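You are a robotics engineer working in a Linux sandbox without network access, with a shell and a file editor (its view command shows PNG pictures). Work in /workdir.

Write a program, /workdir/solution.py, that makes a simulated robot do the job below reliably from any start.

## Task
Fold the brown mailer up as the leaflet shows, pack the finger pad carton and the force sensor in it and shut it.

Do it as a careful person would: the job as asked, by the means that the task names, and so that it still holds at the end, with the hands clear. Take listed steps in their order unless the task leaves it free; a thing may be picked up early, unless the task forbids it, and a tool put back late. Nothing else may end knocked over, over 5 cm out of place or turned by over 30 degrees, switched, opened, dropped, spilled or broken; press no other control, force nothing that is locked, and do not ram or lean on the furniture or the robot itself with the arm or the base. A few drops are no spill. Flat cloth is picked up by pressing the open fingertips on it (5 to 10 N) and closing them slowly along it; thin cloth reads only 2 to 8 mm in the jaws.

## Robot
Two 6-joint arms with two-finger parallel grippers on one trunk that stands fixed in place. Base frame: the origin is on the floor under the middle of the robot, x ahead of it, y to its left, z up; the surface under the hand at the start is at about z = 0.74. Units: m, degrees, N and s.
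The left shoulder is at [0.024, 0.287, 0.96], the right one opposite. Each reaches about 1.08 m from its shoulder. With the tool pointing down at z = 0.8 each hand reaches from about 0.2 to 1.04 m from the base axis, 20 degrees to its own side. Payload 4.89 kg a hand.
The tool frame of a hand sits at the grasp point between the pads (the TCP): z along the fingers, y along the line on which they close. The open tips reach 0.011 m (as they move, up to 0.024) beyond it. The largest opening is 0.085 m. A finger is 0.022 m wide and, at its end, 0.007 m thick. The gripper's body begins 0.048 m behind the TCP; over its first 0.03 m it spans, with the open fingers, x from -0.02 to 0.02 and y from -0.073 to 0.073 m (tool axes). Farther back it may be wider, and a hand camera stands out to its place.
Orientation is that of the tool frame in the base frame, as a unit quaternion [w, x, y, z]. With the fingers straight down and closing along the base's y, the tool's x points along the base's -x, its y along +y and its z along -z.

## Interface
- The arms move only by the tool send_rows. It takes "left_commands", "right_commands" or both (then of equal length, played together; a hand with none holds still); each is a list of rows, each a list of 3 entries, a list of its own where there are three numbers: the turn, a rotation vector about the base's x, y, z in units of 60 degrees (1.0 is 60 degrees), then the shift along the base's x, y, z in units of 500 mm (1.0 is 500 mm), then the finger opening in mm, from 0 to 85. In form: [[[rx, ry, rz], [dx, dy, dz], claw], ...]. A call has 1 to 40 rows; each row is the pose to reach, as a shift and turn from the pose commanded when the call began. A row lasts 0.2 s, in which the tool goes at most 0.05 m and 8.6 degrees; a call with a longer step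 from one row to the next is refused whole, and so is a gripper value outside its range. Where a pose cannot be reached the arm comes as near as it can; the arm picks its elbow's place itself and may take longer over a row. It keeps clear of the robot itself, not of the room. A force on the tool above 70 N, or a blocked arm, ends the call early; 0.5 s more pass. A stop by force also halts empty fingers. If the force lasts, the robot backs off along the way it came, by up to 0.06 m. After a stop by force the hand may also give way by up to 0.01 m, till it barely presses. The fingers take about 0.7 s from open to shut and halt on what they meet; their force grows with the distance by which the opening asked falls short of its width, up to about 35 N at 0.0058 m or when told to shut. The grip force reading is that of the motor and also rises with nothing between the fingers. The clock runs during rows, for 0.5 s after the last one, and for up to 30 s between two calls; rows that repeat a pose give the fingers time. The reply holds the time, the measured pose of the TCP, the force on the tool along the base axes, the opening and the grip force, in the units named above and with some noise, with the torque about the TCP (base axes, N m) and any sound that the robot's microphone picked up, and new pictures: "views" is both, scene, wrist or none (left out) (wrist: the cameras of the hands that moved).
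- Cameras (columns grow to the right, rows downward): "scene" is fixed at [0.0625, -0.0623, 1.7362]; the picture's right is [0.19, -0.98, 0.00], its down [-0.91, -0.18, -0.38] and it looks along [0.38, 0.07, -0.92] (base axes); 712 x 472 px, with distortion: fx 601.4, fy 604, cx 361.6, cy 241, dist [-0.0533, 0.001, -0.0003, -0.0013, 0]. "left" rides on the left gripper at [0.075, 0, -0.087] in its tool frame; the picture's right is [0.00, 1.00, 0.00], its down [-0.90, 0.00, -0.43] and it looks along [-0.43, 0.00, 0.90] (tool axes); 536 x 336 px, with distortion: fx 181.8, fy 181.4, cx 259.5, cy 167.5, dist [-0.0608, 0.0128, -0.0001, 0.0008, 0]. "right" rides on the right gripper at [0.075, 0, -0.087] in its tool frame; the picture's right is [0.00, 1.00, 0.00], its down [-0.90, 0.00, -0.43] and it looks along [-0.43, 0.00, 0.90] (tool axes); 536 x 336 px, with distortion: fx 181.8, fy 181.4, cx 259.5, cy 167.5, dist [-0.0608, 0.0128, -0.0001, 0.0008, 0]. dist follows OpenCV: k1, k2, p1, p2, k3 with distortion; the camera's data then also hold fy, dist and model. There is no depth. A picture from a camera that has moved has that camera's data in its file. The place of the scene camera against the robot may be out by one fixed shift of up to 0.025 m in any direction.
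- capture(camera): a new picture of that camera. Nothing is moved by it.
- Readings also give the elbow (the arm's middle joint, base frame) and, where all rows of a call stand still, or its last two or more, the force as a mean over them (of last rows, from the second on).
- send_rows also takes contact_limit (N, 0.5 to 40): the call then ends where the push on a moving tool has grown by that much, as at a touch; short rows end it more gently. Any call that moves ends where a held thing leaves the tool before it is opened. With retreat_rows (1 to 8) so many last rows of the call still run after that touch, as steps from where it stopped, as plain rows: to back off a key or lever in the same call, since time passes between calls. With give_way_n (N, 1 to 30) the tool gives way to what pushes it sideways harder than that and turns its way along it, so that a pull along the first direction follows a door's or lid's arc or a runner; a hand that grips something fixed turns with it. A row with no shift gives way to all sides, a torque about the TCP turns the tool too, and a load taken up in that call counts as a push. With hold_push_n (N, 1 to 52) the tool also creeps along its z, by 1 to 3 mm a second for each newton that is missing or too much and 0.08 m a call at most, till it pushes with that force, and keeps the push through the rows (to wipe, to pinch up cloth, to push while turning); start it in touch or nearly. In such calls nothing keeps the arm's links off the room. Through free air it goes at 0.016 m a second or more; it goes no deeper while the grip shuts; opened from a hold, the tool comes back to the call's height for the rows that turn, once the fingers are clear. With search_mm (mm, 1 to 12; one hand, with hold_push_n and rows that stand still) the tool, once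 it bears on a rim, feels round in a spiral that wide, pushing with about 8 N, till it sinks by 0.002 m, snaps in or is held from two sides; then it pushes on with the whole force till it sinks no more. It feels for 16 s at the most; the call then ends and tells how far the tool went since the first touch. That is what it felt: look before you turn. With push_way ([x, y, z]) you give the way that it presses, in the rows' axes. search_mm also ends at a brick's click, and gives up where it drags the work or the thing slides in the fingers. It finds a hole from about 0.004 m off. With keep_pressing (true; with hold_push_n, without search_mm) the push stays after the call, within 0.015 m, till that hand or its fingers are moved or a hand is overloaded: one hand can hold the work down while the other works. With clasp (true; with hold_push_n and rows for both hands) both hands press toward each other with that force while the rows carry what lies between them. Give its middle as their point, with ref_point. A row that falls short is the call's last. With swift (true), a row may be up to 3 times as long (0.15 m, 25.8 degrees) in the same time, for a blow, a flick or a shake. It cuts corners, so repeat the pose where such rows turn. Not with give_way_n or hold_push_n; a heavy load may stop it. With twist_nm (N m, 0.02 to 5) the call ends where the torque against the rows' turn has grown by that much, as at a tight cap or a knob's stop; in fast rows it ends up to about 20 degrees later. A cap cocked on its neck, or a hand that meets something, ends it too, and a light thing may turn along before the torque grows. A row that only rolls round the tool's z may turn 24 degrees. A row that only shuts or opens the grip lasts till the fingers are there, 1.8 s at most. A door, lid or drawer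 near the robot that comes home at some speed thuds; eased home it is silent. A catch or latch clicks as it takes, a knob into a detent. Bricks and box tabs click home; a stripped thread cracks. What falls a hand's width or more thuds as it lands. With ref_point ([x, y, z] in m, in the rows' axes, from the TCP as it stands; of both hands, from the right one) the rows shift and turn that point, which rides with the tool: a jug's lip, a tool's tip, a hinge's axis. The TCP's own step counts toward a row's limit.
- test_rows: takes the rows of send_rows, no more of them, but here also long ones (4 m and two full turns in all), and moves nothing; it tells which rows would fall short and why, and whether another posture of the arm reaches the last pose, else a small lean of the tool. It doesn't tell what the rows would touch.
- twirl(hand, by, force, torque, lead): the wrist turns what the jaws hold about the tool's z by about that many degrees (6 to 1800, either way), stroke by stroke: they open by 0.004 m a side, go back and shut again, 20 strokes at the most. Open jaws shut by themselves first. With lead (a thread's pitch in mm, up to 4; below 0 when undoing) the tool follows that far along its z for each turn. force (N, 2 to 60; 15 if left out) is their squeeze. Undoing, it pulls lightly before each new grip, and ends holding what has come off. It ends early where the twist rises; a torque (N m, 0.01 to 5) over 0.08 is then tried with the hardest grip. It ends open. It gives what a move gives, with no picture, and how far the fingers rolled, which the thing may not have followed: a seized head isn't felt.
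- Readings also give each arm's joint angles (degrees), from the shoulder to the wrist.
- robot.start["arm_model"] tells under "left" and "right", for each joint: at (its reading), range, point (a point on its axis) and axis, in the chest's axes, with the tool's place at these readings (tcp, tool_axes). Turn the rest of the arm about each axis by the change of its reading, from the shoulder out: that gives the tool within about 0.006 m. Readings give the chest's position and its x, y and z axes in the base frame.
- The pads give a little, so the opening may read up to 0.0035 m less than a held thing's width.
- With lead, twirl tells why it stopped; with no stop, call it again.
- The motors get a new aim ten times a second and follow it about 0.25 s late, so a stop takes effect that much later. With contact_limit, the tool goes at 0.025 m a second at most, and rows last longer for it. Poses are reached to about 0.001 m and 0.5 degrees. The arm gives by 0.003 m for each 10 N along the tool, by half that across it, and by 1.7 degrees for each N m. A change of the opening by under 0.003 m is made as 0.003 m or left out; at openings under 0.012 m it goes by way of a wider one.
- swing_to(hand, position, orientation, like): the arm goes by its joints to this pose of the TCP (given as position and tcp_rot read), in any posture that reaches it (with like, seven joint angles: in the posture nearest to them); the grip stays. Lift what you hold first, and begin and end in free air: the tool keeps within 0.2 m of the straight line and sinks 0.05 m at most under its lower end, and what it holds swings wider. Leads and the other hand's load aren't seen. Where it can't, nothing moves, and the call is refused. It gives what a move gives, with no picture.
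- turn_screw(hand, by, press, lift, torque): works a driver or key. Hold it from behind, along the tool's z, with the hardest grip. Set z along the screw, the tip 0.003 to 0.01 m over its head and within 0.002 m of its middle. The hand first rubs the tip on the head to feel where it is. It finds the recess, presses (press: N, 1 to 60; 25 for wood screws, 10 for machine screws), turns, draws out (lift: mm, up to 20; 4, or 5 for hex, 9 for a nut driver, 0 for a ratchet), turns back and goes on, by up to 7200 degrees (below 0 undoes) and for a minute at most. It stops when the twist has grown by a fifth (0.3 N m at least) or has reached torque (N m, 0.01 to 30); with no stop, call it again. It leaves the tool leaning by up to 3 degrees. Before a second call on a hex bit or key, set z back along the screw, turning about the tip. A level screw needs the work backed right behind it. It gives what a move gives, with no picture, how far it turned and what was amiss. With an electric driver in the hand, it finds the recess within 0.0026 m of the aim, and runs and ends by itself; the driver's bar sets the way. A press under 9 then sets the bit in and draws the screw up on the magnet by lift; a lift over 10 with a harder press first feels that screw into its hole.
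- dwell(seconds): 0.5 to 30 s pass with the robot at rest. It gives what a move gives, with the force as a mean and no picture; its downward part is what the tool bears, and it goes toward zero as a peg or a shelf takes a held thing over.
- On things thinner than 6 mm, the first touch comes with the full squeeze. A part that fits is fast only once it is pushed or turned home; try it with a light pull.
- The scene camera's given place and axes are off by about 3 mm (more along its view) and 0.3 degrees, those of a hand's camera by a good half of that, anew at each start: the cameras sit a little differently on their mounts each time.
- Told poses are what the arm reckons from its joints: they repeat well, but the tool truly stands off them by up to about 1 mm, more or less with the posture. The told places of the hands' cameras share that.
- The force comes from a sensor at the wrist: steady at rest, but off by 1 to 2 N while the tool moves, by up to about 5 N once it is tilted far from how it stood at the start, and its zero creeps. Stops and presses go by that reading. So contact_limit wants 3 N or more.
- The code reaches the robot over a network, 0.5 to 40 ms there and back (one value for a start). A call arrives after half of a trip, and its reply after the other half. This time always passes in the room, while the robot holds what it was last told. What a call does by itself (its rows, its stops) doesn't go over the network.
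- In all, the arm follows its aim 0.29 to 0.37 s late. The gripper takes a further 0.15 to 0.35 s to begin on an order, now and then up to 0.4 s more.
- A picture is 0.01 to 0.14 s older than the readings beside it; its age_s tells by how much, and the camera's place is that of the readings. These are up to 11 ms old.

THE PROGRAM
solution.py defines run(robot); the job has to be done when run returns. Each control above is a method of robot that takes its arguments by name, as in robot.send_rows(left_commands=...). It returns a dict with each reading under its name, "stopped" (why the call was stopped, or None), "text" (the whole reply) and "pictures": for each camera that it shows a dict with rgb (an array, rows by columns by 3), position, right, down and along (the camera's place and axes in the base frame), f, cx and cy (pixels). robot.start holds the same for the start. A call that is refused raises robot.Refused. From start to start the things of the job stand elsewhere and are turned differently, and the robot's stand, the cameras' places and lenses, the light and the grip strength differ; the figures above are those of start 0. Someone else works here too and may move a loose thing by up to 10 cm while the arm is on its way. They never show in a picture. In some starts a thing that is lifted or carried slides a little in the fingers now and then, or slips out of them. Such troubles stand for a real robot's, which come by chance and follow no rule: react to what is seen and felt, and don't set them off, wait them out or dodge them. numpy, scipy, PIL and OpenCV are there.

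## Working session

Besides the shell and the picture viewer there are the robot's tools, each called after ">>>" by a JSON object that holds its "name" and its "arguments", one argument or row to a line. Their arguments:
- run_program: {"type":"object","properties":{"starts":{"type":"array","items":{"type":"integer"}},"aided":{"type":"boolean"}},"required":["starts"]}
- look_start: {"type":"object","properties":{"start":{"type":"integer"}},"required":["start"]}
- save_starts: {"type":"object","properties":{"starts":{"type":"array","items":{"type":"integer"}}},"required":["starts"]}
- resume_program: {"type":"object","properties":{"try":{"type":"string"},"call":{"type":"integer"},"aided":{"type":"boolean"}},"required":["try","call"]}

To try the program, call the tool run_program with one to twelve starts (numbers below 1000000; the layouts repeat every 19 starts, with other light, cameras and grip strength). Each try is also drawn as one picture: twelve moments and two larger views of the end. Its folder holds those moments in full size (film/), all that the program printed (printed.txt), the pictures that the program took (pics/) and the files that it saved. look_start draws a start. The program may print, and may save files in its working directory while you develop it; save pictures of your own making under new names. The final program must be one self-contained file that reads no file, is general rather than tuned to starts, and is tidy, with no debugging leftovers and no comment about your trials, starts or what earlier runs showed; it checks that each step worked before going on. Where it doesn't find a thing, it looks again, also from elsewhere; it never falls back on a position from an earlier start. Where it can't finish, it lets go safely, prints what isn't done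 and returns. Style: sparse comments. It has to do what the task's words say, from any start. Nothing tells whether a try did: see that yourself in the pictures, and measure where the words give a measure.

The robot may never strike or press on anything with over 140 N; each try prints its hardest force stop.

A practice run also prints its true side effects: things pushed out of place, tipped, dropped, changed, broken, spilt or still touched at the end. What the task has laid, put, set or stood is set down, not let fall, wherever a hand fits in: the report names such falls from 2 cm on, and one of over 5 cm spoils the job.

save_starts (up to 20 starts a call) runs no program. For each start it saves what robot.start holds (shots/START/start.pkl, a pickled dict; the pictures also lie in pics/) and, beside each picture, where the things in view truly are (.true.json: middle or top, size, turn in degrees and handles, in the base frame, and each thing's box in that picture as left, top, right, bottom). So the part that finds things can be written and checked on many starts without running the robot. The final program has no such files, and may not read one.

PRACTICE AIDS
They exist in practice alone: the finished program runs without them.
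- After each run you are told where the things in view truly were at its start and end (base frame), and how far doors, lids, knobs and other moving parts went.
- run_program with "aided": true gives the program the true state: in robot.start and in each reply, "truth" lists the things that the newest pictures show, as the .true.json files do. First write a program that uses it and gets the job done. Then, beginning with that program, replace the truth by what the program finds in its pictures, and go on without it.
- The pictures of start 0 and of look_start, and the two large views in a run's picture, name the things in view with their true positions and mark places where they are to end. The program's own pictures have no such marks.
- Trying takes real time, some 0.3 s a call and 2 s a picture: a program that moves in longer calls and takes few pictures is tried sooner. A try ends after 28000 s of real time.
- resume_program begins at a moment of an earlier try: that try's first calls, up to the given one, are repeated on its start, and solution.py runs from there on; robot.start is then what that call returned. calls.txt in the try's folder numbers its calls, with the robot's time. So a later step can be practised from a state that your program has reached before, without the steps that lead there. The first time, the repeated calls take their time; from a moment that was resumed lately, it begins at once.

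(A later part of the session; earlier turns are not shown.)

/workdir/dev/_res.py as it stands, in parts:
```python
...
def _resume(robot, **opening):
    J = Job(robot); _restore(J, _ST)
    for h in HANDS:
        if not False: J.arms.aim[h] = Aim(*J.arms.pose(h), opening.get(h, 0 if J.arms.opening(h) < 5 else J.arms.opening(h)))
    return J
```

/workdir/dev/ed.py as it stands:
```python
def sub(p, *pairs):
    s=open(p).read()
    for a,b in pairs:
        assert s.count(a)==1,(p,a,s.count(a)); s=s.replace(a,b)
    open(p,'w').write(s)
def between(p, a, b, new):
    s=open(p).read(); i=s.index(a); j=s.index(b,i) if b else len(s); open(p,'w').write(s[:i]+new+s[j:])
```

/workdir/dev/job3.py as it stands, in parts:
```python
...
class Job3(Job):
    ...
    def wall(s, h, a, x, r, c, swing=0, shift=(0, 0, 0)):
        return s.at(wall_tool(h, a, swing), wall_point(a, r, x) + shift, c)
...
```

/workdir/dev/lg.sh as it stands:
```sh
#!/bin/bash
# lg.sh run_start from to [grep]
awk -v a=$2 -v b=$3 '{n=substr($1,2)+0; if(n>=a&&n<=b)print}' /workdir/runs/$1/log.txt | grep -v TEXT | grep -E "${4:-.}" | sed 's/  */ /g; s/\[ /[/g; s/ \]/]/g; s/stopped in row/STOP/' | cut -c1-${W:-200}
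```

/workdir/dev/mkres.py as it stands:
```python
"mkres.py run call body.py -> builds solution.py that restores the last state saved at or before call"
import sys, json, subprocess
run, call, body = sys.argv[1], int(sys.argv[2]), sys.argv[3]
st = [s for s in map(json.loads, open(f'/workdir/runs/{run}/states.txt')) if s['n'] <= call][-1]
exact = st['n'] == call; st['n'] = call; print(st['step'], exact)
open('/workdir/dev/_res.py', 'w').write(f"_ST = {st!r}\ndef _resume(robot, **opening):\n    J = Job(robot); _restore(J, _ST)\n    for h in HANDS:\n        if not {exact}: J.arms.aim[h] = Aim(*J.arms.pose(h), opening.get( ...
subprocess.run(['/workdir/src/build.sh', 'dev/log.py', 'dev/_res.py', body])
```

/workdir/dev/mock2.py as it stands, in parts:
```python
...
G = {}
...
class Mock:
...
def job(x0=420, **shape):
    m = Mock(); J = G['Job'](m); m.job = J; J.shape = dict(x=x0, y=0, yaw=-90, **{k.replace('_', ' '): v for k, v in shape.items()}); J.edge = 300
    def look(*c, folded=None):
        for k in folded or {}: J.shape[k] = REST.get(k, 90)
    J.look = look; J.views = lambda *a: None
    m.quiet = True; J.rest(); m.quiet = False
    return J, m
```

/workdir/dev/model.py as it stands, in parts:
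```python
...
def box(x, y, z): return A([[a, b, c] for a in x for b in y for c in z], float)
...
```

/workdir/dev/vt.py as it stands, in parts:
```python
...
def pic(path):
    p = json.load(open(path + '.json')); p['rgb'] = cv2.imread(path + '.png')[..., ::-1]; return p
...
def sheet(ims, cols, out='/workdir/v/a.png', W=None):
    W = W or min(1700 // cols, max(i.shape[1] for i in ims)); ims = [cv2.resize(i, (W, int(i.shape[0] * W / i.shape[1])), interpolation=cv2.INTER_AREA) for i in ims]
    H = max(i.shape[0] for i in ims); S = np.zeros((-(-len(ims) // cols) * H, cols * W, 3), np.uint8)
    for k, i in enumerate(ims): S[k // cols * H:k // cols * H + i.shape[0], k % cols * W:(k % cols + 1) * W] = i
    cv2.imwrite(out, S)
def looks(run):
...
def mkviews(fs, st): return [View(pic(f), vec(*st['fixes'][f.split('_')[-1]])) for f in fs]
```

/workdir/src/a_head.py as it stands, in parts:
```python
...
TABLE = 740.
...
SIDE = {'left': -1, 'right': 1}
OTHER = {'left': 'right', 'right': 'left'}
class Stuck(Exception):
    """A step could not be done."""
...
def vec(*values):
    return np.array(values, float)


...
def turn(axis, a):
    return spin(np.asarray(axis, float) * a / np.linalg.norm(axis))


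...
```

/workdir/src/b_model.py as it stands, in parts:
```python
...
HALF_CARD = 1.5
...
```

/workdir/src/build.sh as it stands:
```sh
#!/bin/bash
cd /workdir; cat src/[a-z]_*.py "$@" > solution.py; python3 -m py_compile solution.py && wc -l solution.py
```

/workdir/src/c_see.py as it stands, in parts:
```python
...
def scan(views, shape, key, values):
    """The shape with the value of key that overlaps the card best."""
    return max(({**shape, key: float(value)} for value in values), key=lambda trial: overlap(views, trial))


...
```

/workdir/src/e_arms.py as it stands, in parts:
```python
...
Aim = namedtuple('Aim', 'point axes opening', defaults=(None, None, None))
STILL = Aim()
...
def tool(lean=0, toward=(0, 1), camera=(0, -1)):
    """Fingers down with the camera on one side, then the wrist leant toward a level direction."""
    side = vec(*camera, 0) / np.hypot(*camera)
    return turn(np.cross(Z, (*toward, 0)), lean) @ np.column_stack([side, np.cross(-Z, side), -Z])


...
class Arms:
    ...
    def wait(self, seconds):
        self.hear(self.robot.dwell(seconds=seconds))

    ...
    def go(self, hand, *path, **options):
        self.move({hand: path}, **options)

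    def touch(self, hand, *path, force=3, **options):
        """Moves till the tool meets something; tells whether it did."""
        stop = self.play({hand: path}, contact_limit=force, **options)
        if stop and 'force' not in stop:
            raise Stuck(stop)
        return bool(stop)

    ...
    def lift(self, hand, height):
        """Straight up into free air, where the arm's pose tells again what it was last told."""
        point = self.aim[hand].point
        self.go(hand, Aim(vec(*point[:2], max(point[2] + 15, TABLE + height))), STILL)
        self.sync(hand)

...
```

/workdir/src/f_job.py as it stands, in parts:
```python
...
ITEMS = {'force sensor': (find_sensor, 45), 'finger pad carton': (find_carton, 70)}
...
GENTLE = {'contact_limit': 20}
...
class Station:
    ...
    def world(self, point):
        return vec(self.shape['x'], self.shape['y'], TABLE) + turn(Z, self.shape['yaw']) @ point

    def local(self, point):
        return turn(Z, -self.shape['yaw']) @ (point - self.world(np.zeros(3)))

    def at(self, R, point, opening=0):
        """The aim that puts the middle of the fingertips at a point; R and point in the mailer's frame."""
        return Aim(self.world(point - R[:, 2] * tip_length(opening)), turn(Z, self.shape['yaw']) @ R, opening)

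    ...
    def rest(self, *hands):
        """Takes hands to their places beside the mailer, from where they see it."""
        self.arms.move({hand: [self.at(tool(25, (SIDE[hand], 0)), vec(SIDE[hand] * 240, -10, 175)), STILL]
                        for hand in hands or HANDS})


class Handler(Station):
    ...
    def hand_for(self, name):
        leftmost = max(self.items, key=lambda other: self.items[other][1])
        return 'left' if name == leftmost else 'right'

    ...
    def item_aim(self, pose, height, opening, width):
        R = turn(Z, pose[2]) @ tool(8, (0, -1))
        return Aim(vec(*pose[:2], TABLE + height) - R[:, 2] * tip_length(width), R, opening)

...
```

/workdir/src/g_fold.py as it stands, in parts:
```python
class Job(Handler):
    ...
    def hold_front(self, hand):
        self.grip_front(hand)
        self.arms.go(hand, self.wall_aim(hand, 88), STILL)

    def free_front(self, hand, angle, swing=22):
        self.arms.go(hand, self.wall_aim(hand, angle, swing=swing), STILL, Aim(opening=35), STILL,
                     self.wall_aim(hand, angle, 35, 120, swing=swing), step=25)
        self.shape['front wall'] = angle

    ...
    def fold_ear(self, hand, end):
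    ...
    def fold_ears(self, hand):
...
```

```bash
cd /workdir && for s in 13 2 7; do W=170 dev/lg.sh 037_start$s 0 400 "fold_ear (999|100)" | cut -d' ' -f1,4- | head -16; echo; done
```

```text
[104 1000 s 23 l [-64.8 -27.1 21.7] o0.0 F[1.7 2.3 -0.8] r [28.5 -48. 37.9] o2.8 F[-2.4 -2.7 2.] 
[105 1001 d l [-64.7 -27.1 21.7] o0.0 F[1.2 1.6 -0.8] r [28.5 -47.9 37.9] o2.8 F[-2.7 -2.6 1.7] 
[106 1002 s 8 l [-149.3 -15.8 34.8] o0.0 F[0.2 0.1 -1.2] r [28.3 -47.9 37.9] o2.8 F[-1.9 -1.9 1.8] 
[108 1000 s 23 l [-65. 29.4 22.4] o0.0 F[-0.7 0.5 -0.6] r [28.5 -47.8 37.9] o2.8 F[-0.9 -2.5 1.1] 
[109 1001 d l [-65. 29.3 22.4] o0.0 F[-0.8 0.8 -0.7] r [28.6 -47.8 37.9] o2.8 F[-1.4 -2.1 1.3] 
[110 1002 s 8 l [-149.6 14.9 34.9] o0.0 F[-0.1 -0.1 -1.6] r [28.4 -47.9 37.8] o2.8 F[-1.9 -1.6 1.1] 
[122 1000 s 23 l [-28.1 -47.7 37.7] o2.8 F[-1.1 1.3 0.] r [66.2 -26.4 22.4] o0.0 F[-1.6 -3.1 0.9] 
[123 1001 d l [-27.9 -47.6 37.7] o2.8 F[-0.6 0.7 0.3] r [66.1 -26.4 22.4] o0.0 F[-2. -2.7 1.5] 
[124 1002 s 8 l [-27.7 -47.4 37.7] o2.8 F[-0.7 1.2 3.2] r [150.6 -15.2 35.3] o0.0 F[-3.2 -2.4 1.3] 
[126 1000 s 23 l [-27.6 -47.3 38.] o2.8 F[0.3 0.7 0.1] r [65.1 29.6 22.7] o0.0 F[-4.7 -3.8 3.4] 
[127 1001 d l [-27.6 -47.4 37.9] o2.8 F[-0.5 1. 2.7] r [65.1 29.7 22.7] o0.0 F[-5. -4.2 3.] 
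[128 1002 s 8 l [-27.5 -47.5 38.] o2.8 F[0.6 -0.2 1.2] r [150.2 14.9 35.4] o0.0 F[-4.5 -2.8 2.3] 

[116 1000 s 23 l [-64.6 -26.5 22.3] o0.0 F[-1.2 1. -0.6] r [27.6 -48. 38.2] o2.7 F[-0.2 -1. -0.5] 
[117 1001 d l [-64.6 -26.4 22.3] o0.0 F[-1.4 0.5 -0.7] r [27.6 -47.9 38.1] o2.7 F[0.3 -0.8 -0.9] 
[118 1002 s 8 l [-149.7 -15.7 35.] o0.0 F[-1.8 -1. -0.9] r [27.4 -47.8 38.1] o2.7 F[1.1 0.1 -1.] 
[120 1000 s 23 l [-64.3 29.5 21.6] o0.0 F[-2.3 -0.3 0.4] r [27.7 -47.3 37.9] o2.7 F[0.9 -1. 0.] 
[121 1001 d l [-64.2 29.7 21.5] o0.0 F[-2.3 -1. 0.8] r [27.6 -47.2 37.9] o2.7 F[0.9 -1. 0.2] 
[122 1002 s 8 l [-149.2 14.8 34.7] o0.0 F[-1.6 -1.4 0.] r [27.5 -47.3 37.9] o2.7 F[0. -0.5 -0.4] 
[134 1000 s 23 l [-28.6 -48.1 37.2] o2.7 F[-2.3 0.1 0.3] r [65.4 -26.2 22.6] o0.0 F[0.4 -1.5 -0.9] 
[135 1001 d l [-28.5 -48. 37.2] o2.7 F[-1.9 -0.1 0.] r [64.8 -26.5 22.4] o0.0 F[0.4 -1.3 -0.3] 
[136 1002 s 8 l [-28.4 -47.8 37.2] o2.7 F[-1. -0.7 0.4] r [149.3 -15. 35.] o0.0 F[-0.6 -0.1 -0.7] 
[138 1000 s 23 l [-28.5 -47.5 37.] o2.7 F[-0.1 -0.3 -0.1] r [64.3 29.7 22.4] o0.0 F[-1. -2.1 -0.4] 
[139 1001 d l [-28.5 -47.5 37.] o2.7 F[-0.2 -0.4 -0.2] r [64.3 29.6 22.3] o0.0 F[-1.1 -1.8 -0.5] 
[140 1002 s 8 l [-28.3 -47.6 37.] o2.7 F[-0.6 -0.7 -0.1] r [149.8 15.3 35.5] o0.0 F[-0.7 -0.9 0.1] 

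[90 1000 s 23 l [-64.9 -26.2 21.8] o0.0 F[0.9 1.8 -2.] r [28.1 -47.6 37.5] o2.9 F[-0.4 -1.4 1.4] 
[91 1001 d l [-65.3 -26.4 21.8] o0.0 F[0.8 1.6 -1.3] r [27.9 -47.5 37.4] o3.2 F[0.2 -0.9 0.7] 
[92 1002 s 8 l [-150.2 -14.8 34.8] o0.0 F[-0.8 1. -1.1] r [27.8 -47.3 37.4] o2.9 F[1.2 -1.1 0.5] 
[94 1000 s 23 l [-65. 29.8 21.6] o0.0 F[-1.4 2.1 -0.8] r [28. -47.1 37.5] o2.9 F[1.5 -1.8 1.] 
[95 1001 d l [-65. 29.8 21.4] o0.0 F[-1.6 1.9 -0.8] r [28. -47.2 37.4] o2.9 F[1.2 -2. 0.8] 
[96 1002 s 8 l [-149.9 15. 35.4] o0.0 F[-0.7 0.7 -1.9] r [27.9 -47.3 37.4] o2.9 F[1.2 -1.1 0.6] 
```

```bash
cd /workdir && W=200 dev/lg.sh 037_start13 189 222 | cut -d' ' -f1,3- ; cat > /tmp/t.py <<'EOF'
exec(open('/workdir/dev/vt.py').read())
ims=[]
for k, fs, st in looks('037_start13'):
    if 200 < k < 224:
        V = mkviews(fs, st); sh = st['shape']; c = vec(sh['x'], sh['y'])
        for v, f in zip(V, fs):
            r = [fn([v], c - (60, 100), (120, 200), 3) for fn in (find_sensor, find_carton)]
            print(k, f[-10:], *[f"{(turn(Z,-sh['yaw'])[:2,:2] @ (p[:2]-c))} {p[2]-sh['yaw']:.0f} {q:.1f}" for p, q in r])
            if len(fs)==1 or 'scene' in f: ims.append(pic(f)['rgb'][...,::-1])
sheet(ims, 3)
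EOF
python3 /tmp/t.py
```

```text
[189 look [392.5 0.5 -87.7] fw=90.0 bw=88.1 l=2.3 t=1.0 lfe=85.0 lbe=85.0 rfe=85.0 rbe=85.0 row=89.0 rwt=90.0 riw=90.0 low=89.9 lwt=90.0 liw=90.0 agree 0.64 doubt [0.2 0.2 0.1 0.7 0.7 1.2 0.9 0.
[189 > pack force sensor
[189 > pick force sensor left
[190 pick 705 s 5 l [-295.7 129.3 115.1] o70.8 F[-0.2 -0.7 0.6] r [239.9 -10.7 174.8] o0.0 F[-1.6 -2.2 1.1] 
[191 find fs [510. 301.1 0.] 9.6 err [-1. 1.1] yaw -8.0 tilt 0 z 0.749
[192 pick 705 s 3 l [-296.3 128.8 45.3] o70.8 F[0.6 -0.6 0.4] r [239.9 -10.7 174.8] o0.0 F[-1.5 -1.8 1.4] 
[193 find fs [510. 300.1 0.] 10.6 err [-1. 0.1] yaw -8.0 tilt 0 z 0.749
[194 pick 719 s 1 l [-294.7 129.3 31.6] o70.8 F[0.4 -0.4 0.6] r [239.8 -10.7 174.8] o0.0 F[-1.3 -2. 1.] 
[195 pick 720 s 1 l [-295. 129.1 10.6] o70.8 F[0.2 -0.7 1.] r [239.8 -10.7 174.8] o0.0 F[-1.3 -2. 1.5] 
[196 pick 721 s 2 l [-294.9 129.9 4.9] o44.4 F[0. -0.3 1.] r [239.8 -10.7 174.8] o0.0 F[-1.3 -1.8 1.] 
[197 pack 1094 s 12 l [-46.4 3.8 99.7] o44.4 F[0. -0.9 0.5] r [240.2 -10.6 174.7] o0.0 F[-0.9 -2.3 1.2] 
[198 pack 1095 s 2 l [-46.7 4.1 27.7] o44.4 F[0.5 -1.2 1.] r [239.7 -10.6 174.8] o0.0 F[-1.6 -2.5 1.3] 
[199 pack 1096 s 1 l [-46.5 4.2 14.7] o44.4 F[0.3 -1. 2.6] r [239.7 -10.6 174.8] o0.0 F[-1.2 -2.3 1.1] STOP 1 (left hand): the force on the tool changed by as much as was asked; the c
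[200 pack 1098 s 6 l [-12.1 -10.6 109.5] o52.4 F[0.2 -1.5 0.8] r [239.7 -10.7 174.8] o0.0 F[-1.5 -1.9 1.3] 
[202 rest 680 s 8 l [-239.9 -10. 174.5] o0.0 F[0.4 -0.1 -0.6] r [239.5 -10.5 174.9] o0.0 F[-1.4 -1.9 1.] 
[205 look [392.5 0.6 -87.8] fw=89.5 bw=88.0 l=2.5 t=0.8 lfe=85.0 lbe=85.0 rfe=85.0 rbe=85.0 row=89.0 rwt=90.0 riw=90.0 low=89.9 lwt=90.0 liw=90.0 agree 0.69 doubt [0.2 0.2 0.1 0.6 0.7 1.2 0.9] f
[205 > pack finger pad carton
[205 > pick finger pad carton right
[206 pick 705 s 14 l [-239.7 -10. 174.5] o0.0 F[0.1 -0.3 -0.4] r [349.1 12.8 115.2] o85.2 F[-0.2 -0.4 1.3] 
[207 find fpc [417. -307.2 354.] 2.6 err [-1. -0.2] yaw -6.0 tilt 0 z 0.749
[208 pick 705 s 2 l [-239.7 -10. 174.5] o0.0 F[0. -0.3 -0.6] r [309.7 12.4 114.7] o85.2 F[-0.6 -1.2 0.2] 
[209 find fpc [417.2 -306.8 353.5] 2.1 err [-0.8 0.2] yaw -6.0 tilt 0 z 0.749
[210 pick 705 s 3 l [-239.9 -10.4 174.7] o0.0 F[0. -0.1 -0.6] r [309.1 11.7 44.7] o85.2 F[-0.5 -1. 0.6] 
[211 find fpc [417.2 -307.2 354.] 2.9 err [-0.8 -0.2] yaw -6.0 tilt 0 z 0.749
[212 pick 719 s 1 l [-239.8 -10.3 174.6] o0.0 F[-0.1 0. -0.7] r [309.1 12.3 30.8] o85.2 F[-0.5 -1. 0.7] 
[213 pick 720 s 1 l [-239.8 -10.3 174.6] o0.0 F[0.2 0.1 -0.6] r [309.1 12.5 10.2] o85.2 F[-0.1 -0.8 0.4] 
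[214 pick 721 s 2 l [-239.9 -10.4 174.7] o0.0 F[0. 0.1 -0.3] r [308.6 12.5 5.1] o68.8 F[-0.9 -0.8 4.] 
[215 pack 1094 s 20 l [-239.8 -10.3 174.7] o0.0 F[0.4 -0.2 -0.9] r [188.2 -9.5 97.4] o61.6 F[-0.1 -0.5 0.5] STOP 16 (right hand): the held thing left the tool; the commanded pose is now th heard
[215 STUCK pack: the right hand lost its grip [392.5 0.6 -87.8] fw=89.5 bw=88.0 l=2.5 t=0.8 lfe=85.0 lbe=85.0 rfe=85.0 rbe=85.0 row=89.0 rwt=90.0 riw=90.0 low=89.9 lwt=90.0 liw=90.0
[216 let_go 1199 s 3 l [-239.8 -10.3 174.7] o0.0 F[0.5 -0.4 -0.6] r [187.9 -9.7 101.6] o61.6 F[-0.1 -0.4 0.5] 
[217 let_go 1199 s 9 l [-239.8 -10.3 174.6] o0.0 F[0.3 -0.4 -0.9] r [187.7 -24. 210.4] o61.6 F[0.1 -0.4 0.] 
[218 rest 680 s 5 l [-239.8 -10.3 174.7] o0.0 F[0.4 -0.3 -0.6] r [239.6 -10.4 175.] o0.0 F[-1.4 -1.6 1.] 
[221 look [392.5 0.6 -87.7] fw=96.1 bw=87.4 l=3.7 t=0.1 lfe=85.0 lbe=85.0 rfe=85.0 rbe=85.0 row=89.0 rwt=90.0 riw=90.0 low=89.9 lwt=90.0 liw=90.0 agree 0.67 doubt [0.2 0.2 0.1 2.6 0.8 1.4 1.1] f
[221 > pack finger pad carton
[221 > pick finger pad carton right
[222 pick 705 s 14 l [-239.9 -10.1 174.7] o0.0 F[0.3 0.1 -0.3] r [309.7 12. 115.1] o85.2 F[-0.4 -0.9 0.8] 
201 s/235_left [-45.89   3.79] 88 5.6 [ -14.68 -392.2 ] 88 0.0
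205 /237_scene [-45.89   3.79] 88 6.8 [ -14.68 -392.2 ] 88 0.0
205 s/238_left [ 97.59 -63.84] 88 0.0 [ -14.68 -392.2 ] 88 0.0
205 /239_right [-45.89   3.79] 88 0.8 [ -14.68 -392.2 ] 88 0.0
207 /241_right [ 97.52 -63.96] 88 0.0 [ -15.1  -392.18] 88 0.0
209 /243_right [ 97.52 -63.96] 88 0.0 [ -15.1  -392.18] 88 0.0
211 /245_right [ 97.52 -63.96] 88 0.0 [ -15.1  -392.18] 88 0.0
221 /253_scene [-45.88   3.84] 88 7.0 [ -15.1  -392.18] 88 0.0
221 s/254_left [ 97.52 -63.96] 88 0.0 [ -15.1  -392.18] 88 0.0
221 /255_right [-46.84   4.88] 88 1.3 [ -15.1  -392.18] 88 0.0
223 /257_right [ 97.52 -63.96] 88 0.0 [ -15.02 -392.08] 88 0.0
```

View /workdir/v/a.png

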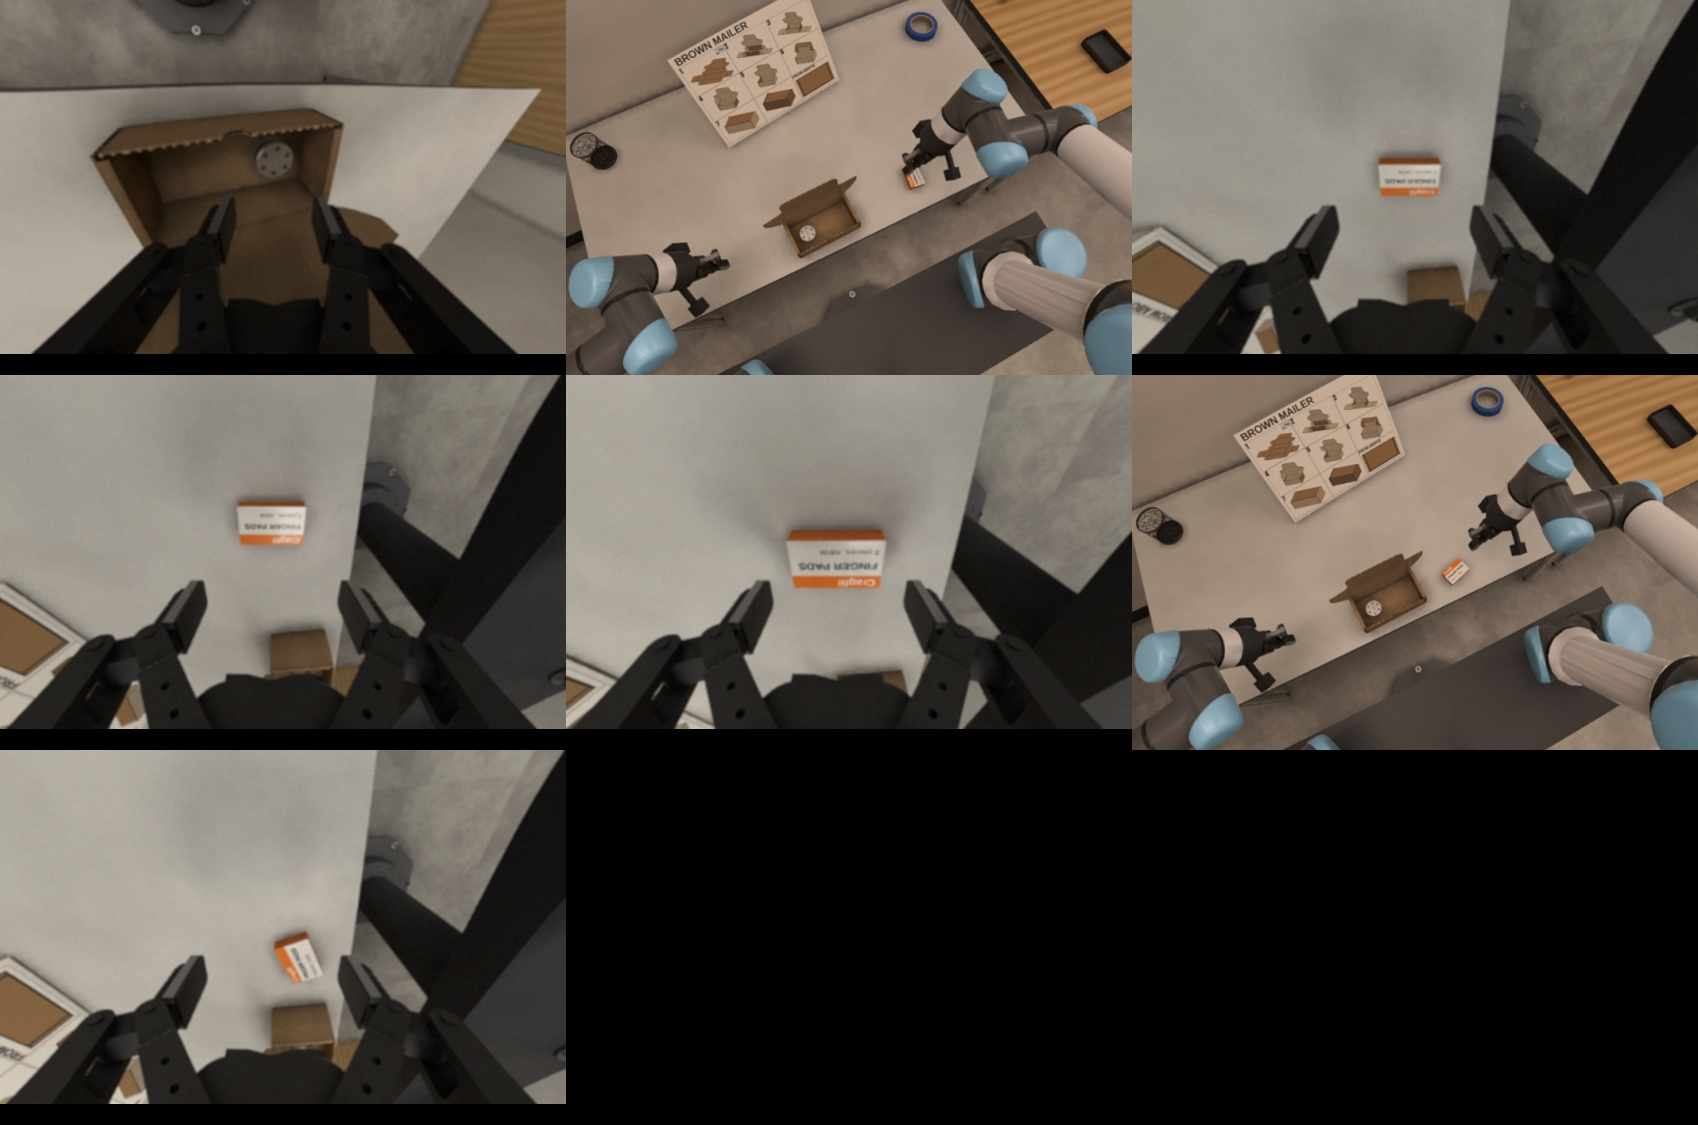

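```bash
cd /workdir && sed -i 's/200 < k < 224/230 < k < 252/' /tmp/t.py && python3 /tmp/t.py; W=200 dev/lg.sh 037_start13 228 236 | cut -d' ' -f1,3-; grep -E "^21[4-6]" runs/037_start13/calls.txt; grep TEXT runs/037_start13/log.txt | cut -c1-500 | tail -4; cat runs/037_start13/printed.txt | tail -5
```

```text
235 /269_right [-46.84   4.88] 88 7.6 [32.64  2.94] 361 2.2
239 /272_scene [-45.88   3.84] 88 6.6 [33.87  2.39] 360 2.4
239 s/273_left [20.1  2.2] 88 0.3 [32.9   3.18] 361 2.1
239 /274_right [-46.84   4.88] 88 0.8 [11.4   3.55] 359 0.6
250 /284_scene [-45.89   3.75] 88 6.6 [33.87  2.46] 360 2.3
250 s/285_left [21.1  2.2] 88 0.2 [33.9   3.21] 361 2.1
250 /286_right [20.1   2.24] 88 0.8 [11.14  3.58] 358 0.6
[228 pick 719 s 1 l [-239.8 -10. 174.6] o0.0 F[0.5 -0.1 -0.4] r [212.8 -11.5 31.] o85.2 F[0.3 -0.3 1.3] 
[229 pick 720 s 1 l [-239.9 -10. 174.6] o0.0 F[0.8 0. -0.6] r [212.7 -11.5 10.4] o85.2 F[-0.1 0. 1.] 
[230 pick 721 s 2 l [-239.9 -10. 174.7] o0.0 F[0.8 -0.1 -0.4] r [212.5 -10.9 5.3] o68.4 F[-0.2 -0.5 1.8] 
[231 pack 1094 s 11 l [-240. -10.1 174.7] o0.0 F[0.4 -0.1 -0.3] r [33.8 2.2 99.3] o68.4 F[0.9 0.3 -0.7] 
[232 pack 1095 s 2 l [-239.8 -10. 174.7] o0.0 F[0.5 -0.3 -0.5] r [34.4 2.3 27.7] o68.4 F[1.1 0.7 -0.3] 
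[233 pack 1096 s 1 l [-239.8 -10. 174.6] o0.0 F[0.5 -0.4 -0.4] r [34.3 2.3 16.2] o68.4 F[0.9 0. 1.] STOP 1 (right hand): the force on the tool changed by as much as was asked; the 
[234 pack 1098 s 6 l [-239.9 -10.1 174.6] o0.0 F[0.1 -0.5 -0.7] r [9.3 -12. 115.1] o77.6 F[0.6 0.6 -0.5] 
[236 rest 680 s 8 l [-239.8 -10.1 174.7] o0.0 F[0.2 -0.3 -0.8] r [239.3 -9.9 175.8] o0.0 F[-1.6 -1.4 0.8] 
214 456.2 s send_rows
215 459.8 s send_rows
216 461.1 s send_rows
[20 29s] TEXT t: 28.9 | left_position: [0.5069, 0.3004, 0.7665] | left_tcp_rot: [0.07, 0.0, 0.998, 0.0] | left_contact_force: [0.0, -0.4, 0.4] | left_wrist_torque: [0.05, -0.01, 0.0] | left_opening: 0.0444 | left_gripper_force: 35.1 | left_joint angles: [-2.0, 22.0, 0.0, 135.4, 165.3, 89.7, -2.0] | left_elbow: [0.2189, 0.419, 1.354] | right_position: [0.4907, -0.3625, 0.9999] | right_tcp_rot: [-0.001, 0.001, 0.985, 0.174] | right_co
[93 197s] TEXT t: 197.2 | left_position: [0.4547, 0.2371, 0.9569] | left_tcp_rot: [0.271, 0.654, -0.653, 0.271] | left_contact_force: [0.3, 0.6, -0.8] | left_wrist_torque: [-0.15, -0.04, -0.05] | left_opening: 0.0 | left_gripper_force: 28.7 | left_joint angles: [-18.2, -6.1, 0.0, 131.1, 107.7, 47.7, 65.2] | left_elbow: [0.0192, 0.399, 1.3831] | right_position: [0.4151, -0.1895, 0.8439] | right_tcp_rot: [0.0, -0.706, 0.708, 0.001] | r
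[177 406s] TEXT t: 405.8 | left_position: [0.3878, 0.0898, 0.789] | left_tcp_rot: [0.074, -0.016, 0.997, -0.001] | left_contact_force: [0.4, 0.1, 0.4] | left_mean force: [0.58, 0.22, 1.19] | left_wrist_torque: [0.1, 0.06, 0.01] | left_opening: 0.0104 | left_gripper_force: 0.4 | left_joint angles: [30.9, 18.9, 0.0, 133.2, 159.4, 94.5, 32.4] | left_elbow: [0.175, 0.3429, 1.362] | right_position: [0.3466, -0.038, 0.8] | right_tcp_rot: [-
[233 487s] TEXT t: 487.1 | left_position: [0.3725, 0.2499, 0.9364] | left_tcp_rot: [0.004, -0.018, 0.976, -0.216] | left_contact_force: [0.5, -0.4, -0.4] | left_wrist_torque: [0.02, 0.01, -0.06] | left_opening: 0.0 | left_gripper_force: 28.4 | left_joint angles: [-12.6, -21.5, 0.0, 140.7, 114.4, 65.5, -11.5] | left_elbow: [-0.0901, 0.3789, 1.356] | right_position: [0.3937, -0.0297, 0.772] | right_tcp_rot: [0.072, -0.028, 0.99, -0.12
clicks 1
clicks 1
[215] STUCK pack finger pad carton the right hand lost its grip
done 645.1
```

```bash
cd /workdir && cat > /tmp/e.py <<'EOF'
exec(open('/workdir/dev/ed.py').read())
p='/workdir/src/g_fold.py'
between(p, "    def fold_ears", "    # The side walls", '''    def fold_ears(self, hand):
        self.hold_front(OTHER[hand])
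        self.shape['front wall'] = 88
        ends = ['front', 'back']
        for _ in range(3):
            for end in ends:
                self.fold_ear(hand, end)
            self.arms.lift(hand, 110)
            views = self.look(hand, 'scene')
            ends = [end for end in ('front', 'back') if not self.is_folded(views, f'{hand} {end} ear')]
            if not ends:
                break
        self.free_front(OTHER[hand], 84)
        self.rest()
        self.look()
        if ends:
            raise Stuck(f'the {hand} {ends[0]} ear still stands out')

    def is_folded(self, views, ear):
        return scan(views, self.shape, ear, (85, 20, 0))[ear] == 85

''')
between(p, "    def pack(", "    # The lid", '''    def is_packed(self, name, views):
        """Whether the item is seen lying flat on the floor of the box."""
        pose, clear = ITEMS[name][0](views, self.world(np.zeros(3))[:2] - 100, (200, 200), 2 * HALF_CARD)
        return clear > 1.2 and (np.abs(self.local(vec(*pose[:2], TABLE))[:2]) < (70, 30)).all()

    def pack(self, name):
        """The hand leans in the box to keep its knuckles off the side wall."""
        arms, hand, width = self.arms, self.hand_for(name), ITEMS[name][1]
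        g = SIDE[hand]
        level = tool(8, (0, -1))
        x, lean = (34, 14) if width > 50 else (46, 20)
        leant = turn(Y, -g * lean) @ level

        def carry(R, x, y, z):
            return self.at(R, vec(g * x, y, z), width)._replace(opening=None)

        if self.is_packed(name, self.views()):
            return
        pose = self.pick(name, hand)
        out, back, _ = self.local(vec(*pose[:2], TABLE)) * (g, 1, 1)
        way = [carry(level, max(out, 235), back, 20), carry(level, 235, -10, 20)] if back > 10 else []
        arms.go(hand, self.item_aim(pose, 20, None, width), *way, carry(level, 185, -10, 20),
                carry(level, 150, -10, 85), carry(leant, x, 3, 92))
        arms.go(hand, carry(leant, x, 3, 28), **GENTLE)
        arms.touch(hand, carry(leant, x, 3, 5))
        point, axes, _ = arms.aim[hand]
        arms.go(hand, Aim(opening=width + 7), STILL, Aim(point - 100 * axes[:, 2]), step=25)
        views = self.views(hand)
        self.rest(hand)
        if not self.is_packed(name, views + self.look()):
            raise Stuck(f'the {name} does not lie in the box')

''')
EOF
python3 /tmp/e.py; cat > /tmp/m.py <<'EOF'
import sys; sys.path.insert(0,'/workdir/dev')
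from mock2 import *
J, m = job(front_wall=89, back_wall=88, **{f'{h}_{k}': 90 for h in ('left','right') for k in ('front_ear','back_ear','outer_wall','wall_top','inner_wall')})
m.lim=12
J.items={'force sensor': G['vec'](640,180,0), 'finger pad carton': G['vec'](640,-170,40)}
n=[0]
def ip(*a): n[0]+=1; return n[0]%2==0
J.is_packed=ip; J.views=lambda *a: []; J.look=lambda *a,**k: []
def pick(name, hand):
    p=G['vec'](*J.items[name][:2],-90 if hand=='left' else -140); w=G['ITEMS'][name][1]; m.quiet=True; J.arms.go(hand,J.item_aim(p,5,w-8,w)); m.quiet=False; return p
J.pick=pick
J.pack('force sensor'); J.pack('finger pad carton')
EOF
python3 /tmp/m.py; cat > dev/x.py <<'EOF'
def run(robot):
    J = _resume(robot); name = 'finger pad carton'
    try:
        pose = J.pick(name, 'right')
        J.arms.go('right', J.item_aim(pose, 80, None, 70), STILL, STILL); J.arms.go('right', Aim(opening=85), STILL, STILL)
        J.pack(name); J.pack('force sensor')
    except Stuck as e: print('stuck', e)
EOF
python3 dev/mkres.py 037_start13 221 dev/x.py
```

```text
pack:292 n=1 L base -9 pad-@0; L table -6 pad-@0; L lwt 10 out+@0; L liw 8 out+@0
pack:294 n=6 L base -10 pad-@0; L lfe 11 pad+@0; L liw 3 out+@0; L low 9 out+@0; L lwt 4 out+@0; L table -7 pad-@0
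pack:292 n=1 R base -11 pad+@0; R table -8 pad+@0; R rfe 7 out-@0; R row 8 out-@0; R rwt 3 out-@0; R riw 2 out-@0
pack:294 n=6 R base -8 pad+@0; R table -5 pad+@0; R rfe 8 fol-@0; R rbe 10 pad-@0; R riw -1 fol-@0; R row 3 out-@0; R rwt -1 out-@0
1362 solution.py
pick finger pad carton right True
```

>>> {"name": "resume_program", "arguments": {
  "try": "037_start13",
  "call": 221,
  "aided": true
}}

```text
start 13: the program ran to its end; ended at 506 s after 33 calls; force stops 0; side effects: none; picture: runs/041_start13/film.png
truly, at the start (base frame, m): brown mailer middle [0.534, -0.009, 0.741], turned 118.0 degrees; finger pad carton middle [0.42, -0.347, 0.749], turned -6.0 degrees; brown mailer inside top [0.53, -0.011, 0.743], turned 118.0 degrees; force sensor middle [0.428, 0.228, 0.749], turned -7.0 degrees; brown mailer right front ear middle [0.548, 0.124, 0.741], turned to -0.0 degrees (shut 90.0, open 0.0); brown mailer right wall top middle [0.458, 0.131, 0.741], turned to -0.0 degrees (shut 90.0, open 0.0); brown mailer right outer wall middle [0.474, 0.101, 0.741], turned to -0.0 degrees (shut 90.0, open 0.0); brown mailer right inner wall middle [0.441, 0.161, 0.741], turned to -0.0 degrees (shut 90.0, open 0.0); brown mailer front wall middle [0.602, 0.028, 0.741], turned to 0.0 degrees (shut 90.0, open 0.0); brown mailer left lid wing middle [0.448, -0.174, 0.741], turned to 0.0 degrees (shut 90.0, open 0.0); brown mailer left back ear middle [0.519, -0.142, 0.741], turned to 0.0 degrees (shut 90.0, open 0.0); brown mailer left inner wall middle [0.626, -0.18, 0.741], turned to -0.0 degrees (shut 90.0, open 0.0); brown mailer right back ear middle [0.414, 0.051, 0.741], turned to 0.0 degrees (shut 90.0, open 0.0); brown mailer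 left wall top middle [0.609, -0.15, 0.741], turned to -0.0 degrees (shut 90.0, open 0.0); brown mailer left outer wall middle [0.593, -0.119, 0.741], turned to -0.0 degrees (shut 90.0, open 0.0); brown mailer left front ear middle [0.653, -0.07, 0.741], turned to -0.0 degrees (shut 90.0, open 0.0)
truly, at the end (base frame, m): brown mailer middle [0.393, 0.0, 0.741], turned -88.0 degrees; finger pad carton middle [0.398, -0.033, 0.752], turned -87.0 degrees; brown mailer inside top [0.397, 0.0, 0.743], turned -88.0 degrees; force sensor middle [0.396, 0.047, 0.752], turned -7.0 degrees; brown mailer left lid wing middle [0.437, 0.107, 0.849], turned to -0.2 degrees (shut 90.0, open 0.0); brown mailer right lid wing middle [0.448, -0.102, 0.849], turned to -8.6 degrees (shut 90.0, open 0.0); brown mailer right wall top middle [0.396, -0.09, 0.804], turned to 94.4 degrees (shut 90.0, open 0.0); brown mailer left wall top middle [0.39, 0.09, 0.804], turned to 94.6 degrees (shut 90.0, open 0.0); brown mailer right outer wall middle [0.396, -0.093, 0.773], turned to 89.6 degrees (shut 90.0, open 0.0); brown mailer left outer wall middle [0.39, 0.094, 0.773], turned to 89.6 degrees (shut 90.0, open 0.0); brown mailer right inner wall middle [0.396, -0.086, 0.773], turned to 84.9 degrees (shut 90.0, open 0.0); brown mailer left inner wall middle [0.39, 0.087, 0.773], turned to 84.7 degrees (shut 90.0, open 0.0); brown mailer tuck flap middle [0.441, 0.002, 0.922], turned to 1.2 degrees (shut 90.0, open 0.0); brown mailer lid middle [0.441, 0.002, 0.849], turned to 0.2 degrees (shut 90.0, open 0.0); brown mailer front wall middle [0.346, -0.001, 0.773], turned to 89.2 degrees (shut 90.0, open 0.0); brown mailer back wall middle [0.44, 0.002, 0.773], turned to 89.3 degrees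 (shut 90.0, open 0.0)
truly, parts that move: brown mailer right front ear turns from 90 (shut) to 0 (open) degrees: -0 at the start, -6 to 157.7 on the way, 89.4 at the end; brown mailer right wall top turns from 90 (shut) to 0 (open) degrees: -0 at the start, -0.8 to 98.9 on the way, 94.4 at the end; brown mailer right outer wall turns from 90 (shut) to 0 (open) degrees: -0 at the start, -1 to 90.4 on the way, 89.6 at the end; brown mailer right inner wall turns from 90 (shut) to 0 (open) degrees: -0 at the start, -0 to 101.1 on the way, 84.9 at the end; brown mailer front wall turns from 90 (shut) to 0 (open) degrees: 0 at the start, 0 to 139 on the way, 89.2 at the end; brown mailer left lid wing turns from 90 (shut) to 0 (open) degrees: 0 at the start, -0.3 to 0.8 on the way, -0.2 at the end; brown mailer left back ear turns from 90 (shut) to 0 (open) degrees: 0 at the start, -3 to 146.3 on the way, 89.4 at the end; brown mailer left inner wall turns from 90 (shut) to 0 (open) degrees: -0 at the start, -5.9 to 105.2 on the way, 84.7 at the end
```

```bash
cd /workdir && W=150 dev/lg.sh 041_start13 232 260 | cut -d' ' -f1,3-5,10- ; cat > dev/x.py <<'EOF'
def run(robot):
    J = _resume(robot); name = 'finger pad carton'
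    J.arms.go('right', Aim(opening=85), STILL, STILL); J.arms.wait(1); J.arms.lift('right', 170); J.rest('right'); J.look()
    print(J.robot.T[name], J.is_packed(name, J.views()))
EOF
```

```text
[232 s 3 l F[0.3 -0.3 -0.8] r [213.3 -11.5 85.4] o85.2 F[0. -0.2 0.3] 
[232 > pack finger
[235 find fpc [0. [-391. 212.] yaw -75.0 tilt 0 z 0.749
[235 > pick finger
[236 pick 708 s 174.7] o0.0 F[0.7 0. -1.] r [213.1 -11.6 115.3] o85.2 F[0.2 -0.4 0.4] 
[237 find fpc [390.5 [-0.5 0.5] yaw -75.0 tilt 0 z 0.749
[238 pick 708 s 174.8] o0.0 F[0.4 0.1 -0.7] r [212.1 -11.9 45.1] o85.2 F[0.1 -0.9 1.5] 
[239 find fpc [390.2 [-0.8 0.2] yaw -75.0 tilt 0 z 0.749
[240 pick 722 s 174.7] o0.0 F[0.5 -0.2 -0.8] r [212.3 -12.2 30.8] o85.2 F[0.2 -0.5 1.] 
[241 pick 723 s 174.7] o0.0 F[0.6 -0.1 -0.5] r [212.3 -11.6 9.9] o85.2 F[0.2 -0.1 0.9] 
[242 pick 724 s 174.8] o0.0 F[0.8 0.1 -0.7] r [212.2 -11. 4.8] o68.4 F[-0.2 -0.8 1.6] 
[243 pack 1140 s 174.7] o0.0 F[0.5 -0.1 -0.8] r [33.7 3.2 91.3] o68.4 F[0.1 0.1 -0.4] 
[244 pack 1142 s 174.7] o0.0 F[0.6 0. -0.7] r [34. 3. 27.4] o68.4 F[0.9 0.6 -0.3] 
[245 pack 1143 s 174.7] o0.0 F[0.3 0.1 -0.9] r [34.1 3. 15.8] o68.4 F[0.7 0.8 0.2] STOP 1 (right hand): the force on the tool 
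[246 pack 1145 s 174.8] o0.0 F[0.6 0. -0.8] r [9.3 -12. 114.7] o77.6 F[0.4 0.3 -0.5] 
[248 rest 683 s 174.8] o0.0 F[0.5 -0.3 -0.4] r [240. -10. 175.1] o0.0 F[-1.3 -1.4 0.6] 
[251 look [392.4 0.6 t=0.1 lfe=85.0 lbe=85.0 rfe=85.0 rbe=85.0 row=89.0 rwt=90.0 riw=90.0 low=89.9 lwt=90.0 liw=90.
[251 find fpc [396.9 [-1.1 0.3] yaw -87.0 tilt 0 z 0.752
[251 > pack force
[254 find fs [394.4 [-1.6 -0.4] yaw -7.0 tilt 0 z 0.752
```

```bash
cd /workdir && python3 dev/mkres.py 041_start13 243 dev/x.py
```

```text
1359 solution.py
pick finger pad carton right False
```

>>> {"name": "resume_program", "arguments": {
  "try": "041_start13",
  "call": 243,
  "aided": true
}}

```text
start 13: the program ran to its end; ended at 501 s after 10 calls; force stops 0; side effects: none; picture: runs/042_start13/film.png
truly, at the start (base frame, m): brown mailer middle [0.534, -0.009, 0.741], turned 118.0 degrees; finger pad carton middle [0.42, -0.347, 0.749], turned -6.0 degrees; brown mailer inside top [0.53, -0.011, 0.743], turned 118.0 degrees; force sensor middle [0.428, 0.228, 0.749], turned -7.0 degrees; brown mailer right front ear middle [0.548, 0.124, 0.741], turned to -0.0 degrees (shut 90.0, open 0.0); brown mailer right wall top middle [0.458, 0.131, 0.741], turned to -0.0 degrees (shut 90.0, open 0.0); brown mailer right outer wall middle [0.474, 0.101, 0.741], turned to -0.0 degrees (shut 90.0, open 0.0); brown mailer right inner wall middle [0.441, 0.161, 0.741], turned to -0.0 degrees (shut 90.0, open 0.0); brown mailer front wall middle [0.602, 0.028, 0.741], turned to 0.0 degrees (shut 90.0, open 0.0); brown mailer left lid wing middle [0.448, -0.174, 0.741], turned to 0.0 degrees (shut 90.0, open 0.0); brown mailer left back ear middle [0.519, -0.142, 0.741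], turned to 0.0 degrees (shut 90.0, open 0.0); brown mailer left inner wall middle [0.626, -0.18, 0.741], turned to -0.0 degrees (shut 90.0, open 0.0); brown mailer right back ear middle [0.414, 0.051, 0.741], turned to 0.0 degrees (shut 90.0, open 0.0); brown mailer left wall top middle [0.609, -0.15, 0.741], turned to -0.0 degrees (shut 90.0, open 0.0); brown mailer left outer wall middle [0.593, -0.119, 0.741], turned to -0.0 degrees (shut 90.0, open 0.0); brown mailer left front ear middle [0.653, -0.07, 0.741], turned to -0.0 degrees (shut 90.0, open 0.0)
truly, at the end (base frame, m): brown mailer middle [0.393, 0.0, 0.741], turned -88.0 degrees; finger pad carton middle [0.397, -0.035, 0.752], turned -87.0 degrees; brown mailer inside top [0.397, 0.0, 0.743], turned -88.0 degrees; force sensor middle [0.396, 0.047, 0.752], turned -7.0 degrees; brown mailer right lid wing middle [0.448, -0.102, 0.849], turned to -8.6 degrees (shut 90.0, open 0.0); brown mailer left lid wing middle [0.437, 0.107, 0.849], turned to -0.2 degrees (shut 90.0, open 0.0); brown mailer right wall top middle [0.396, -0.09, 0.804], turned to 94.5 degrees (shut 90.0, open 0.0); brown mailer left wall top middle [0.39, 0.09, 0.804], turned to 94.6 degrees (shut 90.0, open 0.0); brown mailer right outer wall middle [0.396, -0.093, 0.773], turned to 89.6 degrees (shut 90.0, open 0.0); brown mailer left outer wall middle [0.39, 0.094, 0.773], turned to 89.6 degrees (shut 90.0, open 0.0); brown mailer right inner wall middle [0.396, -0.086, 0.773], turned to 84.9 degrees (shut 90.0, open 0.0); brown mailer left inner wall middle [0.39, 0.087, 0.773], turned to 84.7 degrees (shut 90.0, open 0.0); brown mailer tuck flap middle [0.441, 0.002, 0.922], turned to 1.2 degrees (shut 90.0, open 0.0);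 brown mailer lid middle [0.441, 0.002, 0.849], turned to 0.2 degrees (shut 90.0, open 0.0); brown mailer front wall middle [0.346, -0.002, 0.773], turned to 89.1 degrees (shut 90.0, open 0.0); brown mailer back wall middle [0.44, 0.002, 0.773], turned to 89.3 degrees (shut 90.0, open 0.0)
truly, parts that move: brown mailer right front ear turns from 90 (shut) to 0 (open) degrees: -0 at the start, -0 to -0 on the way, -0 at the end; brown mailer right wall top turns from 90 (shut) to 0 (open) degrees: -0 at the start, -0 to 94.5 on the way, 94.5 at the end; brown mailer right outer wall turns from 90 (shut) to 0 (open) degrees: -0 at the start, -0 to 89.6 on the way, 89.6 at the end; brown mailer right inner wall turns from 90 (shut) to 0 (open) degrees: -0 at the start, -0 to 84.9 on the way, 84.9 at the end; brown mailer front wall turns from 90 (shut) to 0 (open) degrees: 0 at the start, 0 to 89.1 on the way, 89.1 at the end; brown mailer left lid wing turns from 90 (shut) to 0 (open) degrees: 0 at the start, -0.2 to 0 on the way, -0.2 at the end; brown mailer left back ear turns from 90 (shut) to 0 (open) degrees: 0 at the start, 0 to 89.4 on the way, 89.4 at the end; brown mailer left inner wall turns from 90 (shut) to 0 (open) degrees: -0 at the start, -0 to 84.7 on the way, 84.7 at the end
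{'name': 'finger pad carton', 'centre': [0.397, -0.035, 0.752], 'size': [0.07, 0.045, 0.018], 'yaw': -87.0, 'tilt': 0, 'foot_top_z': [0.743, 0.761]} True
```

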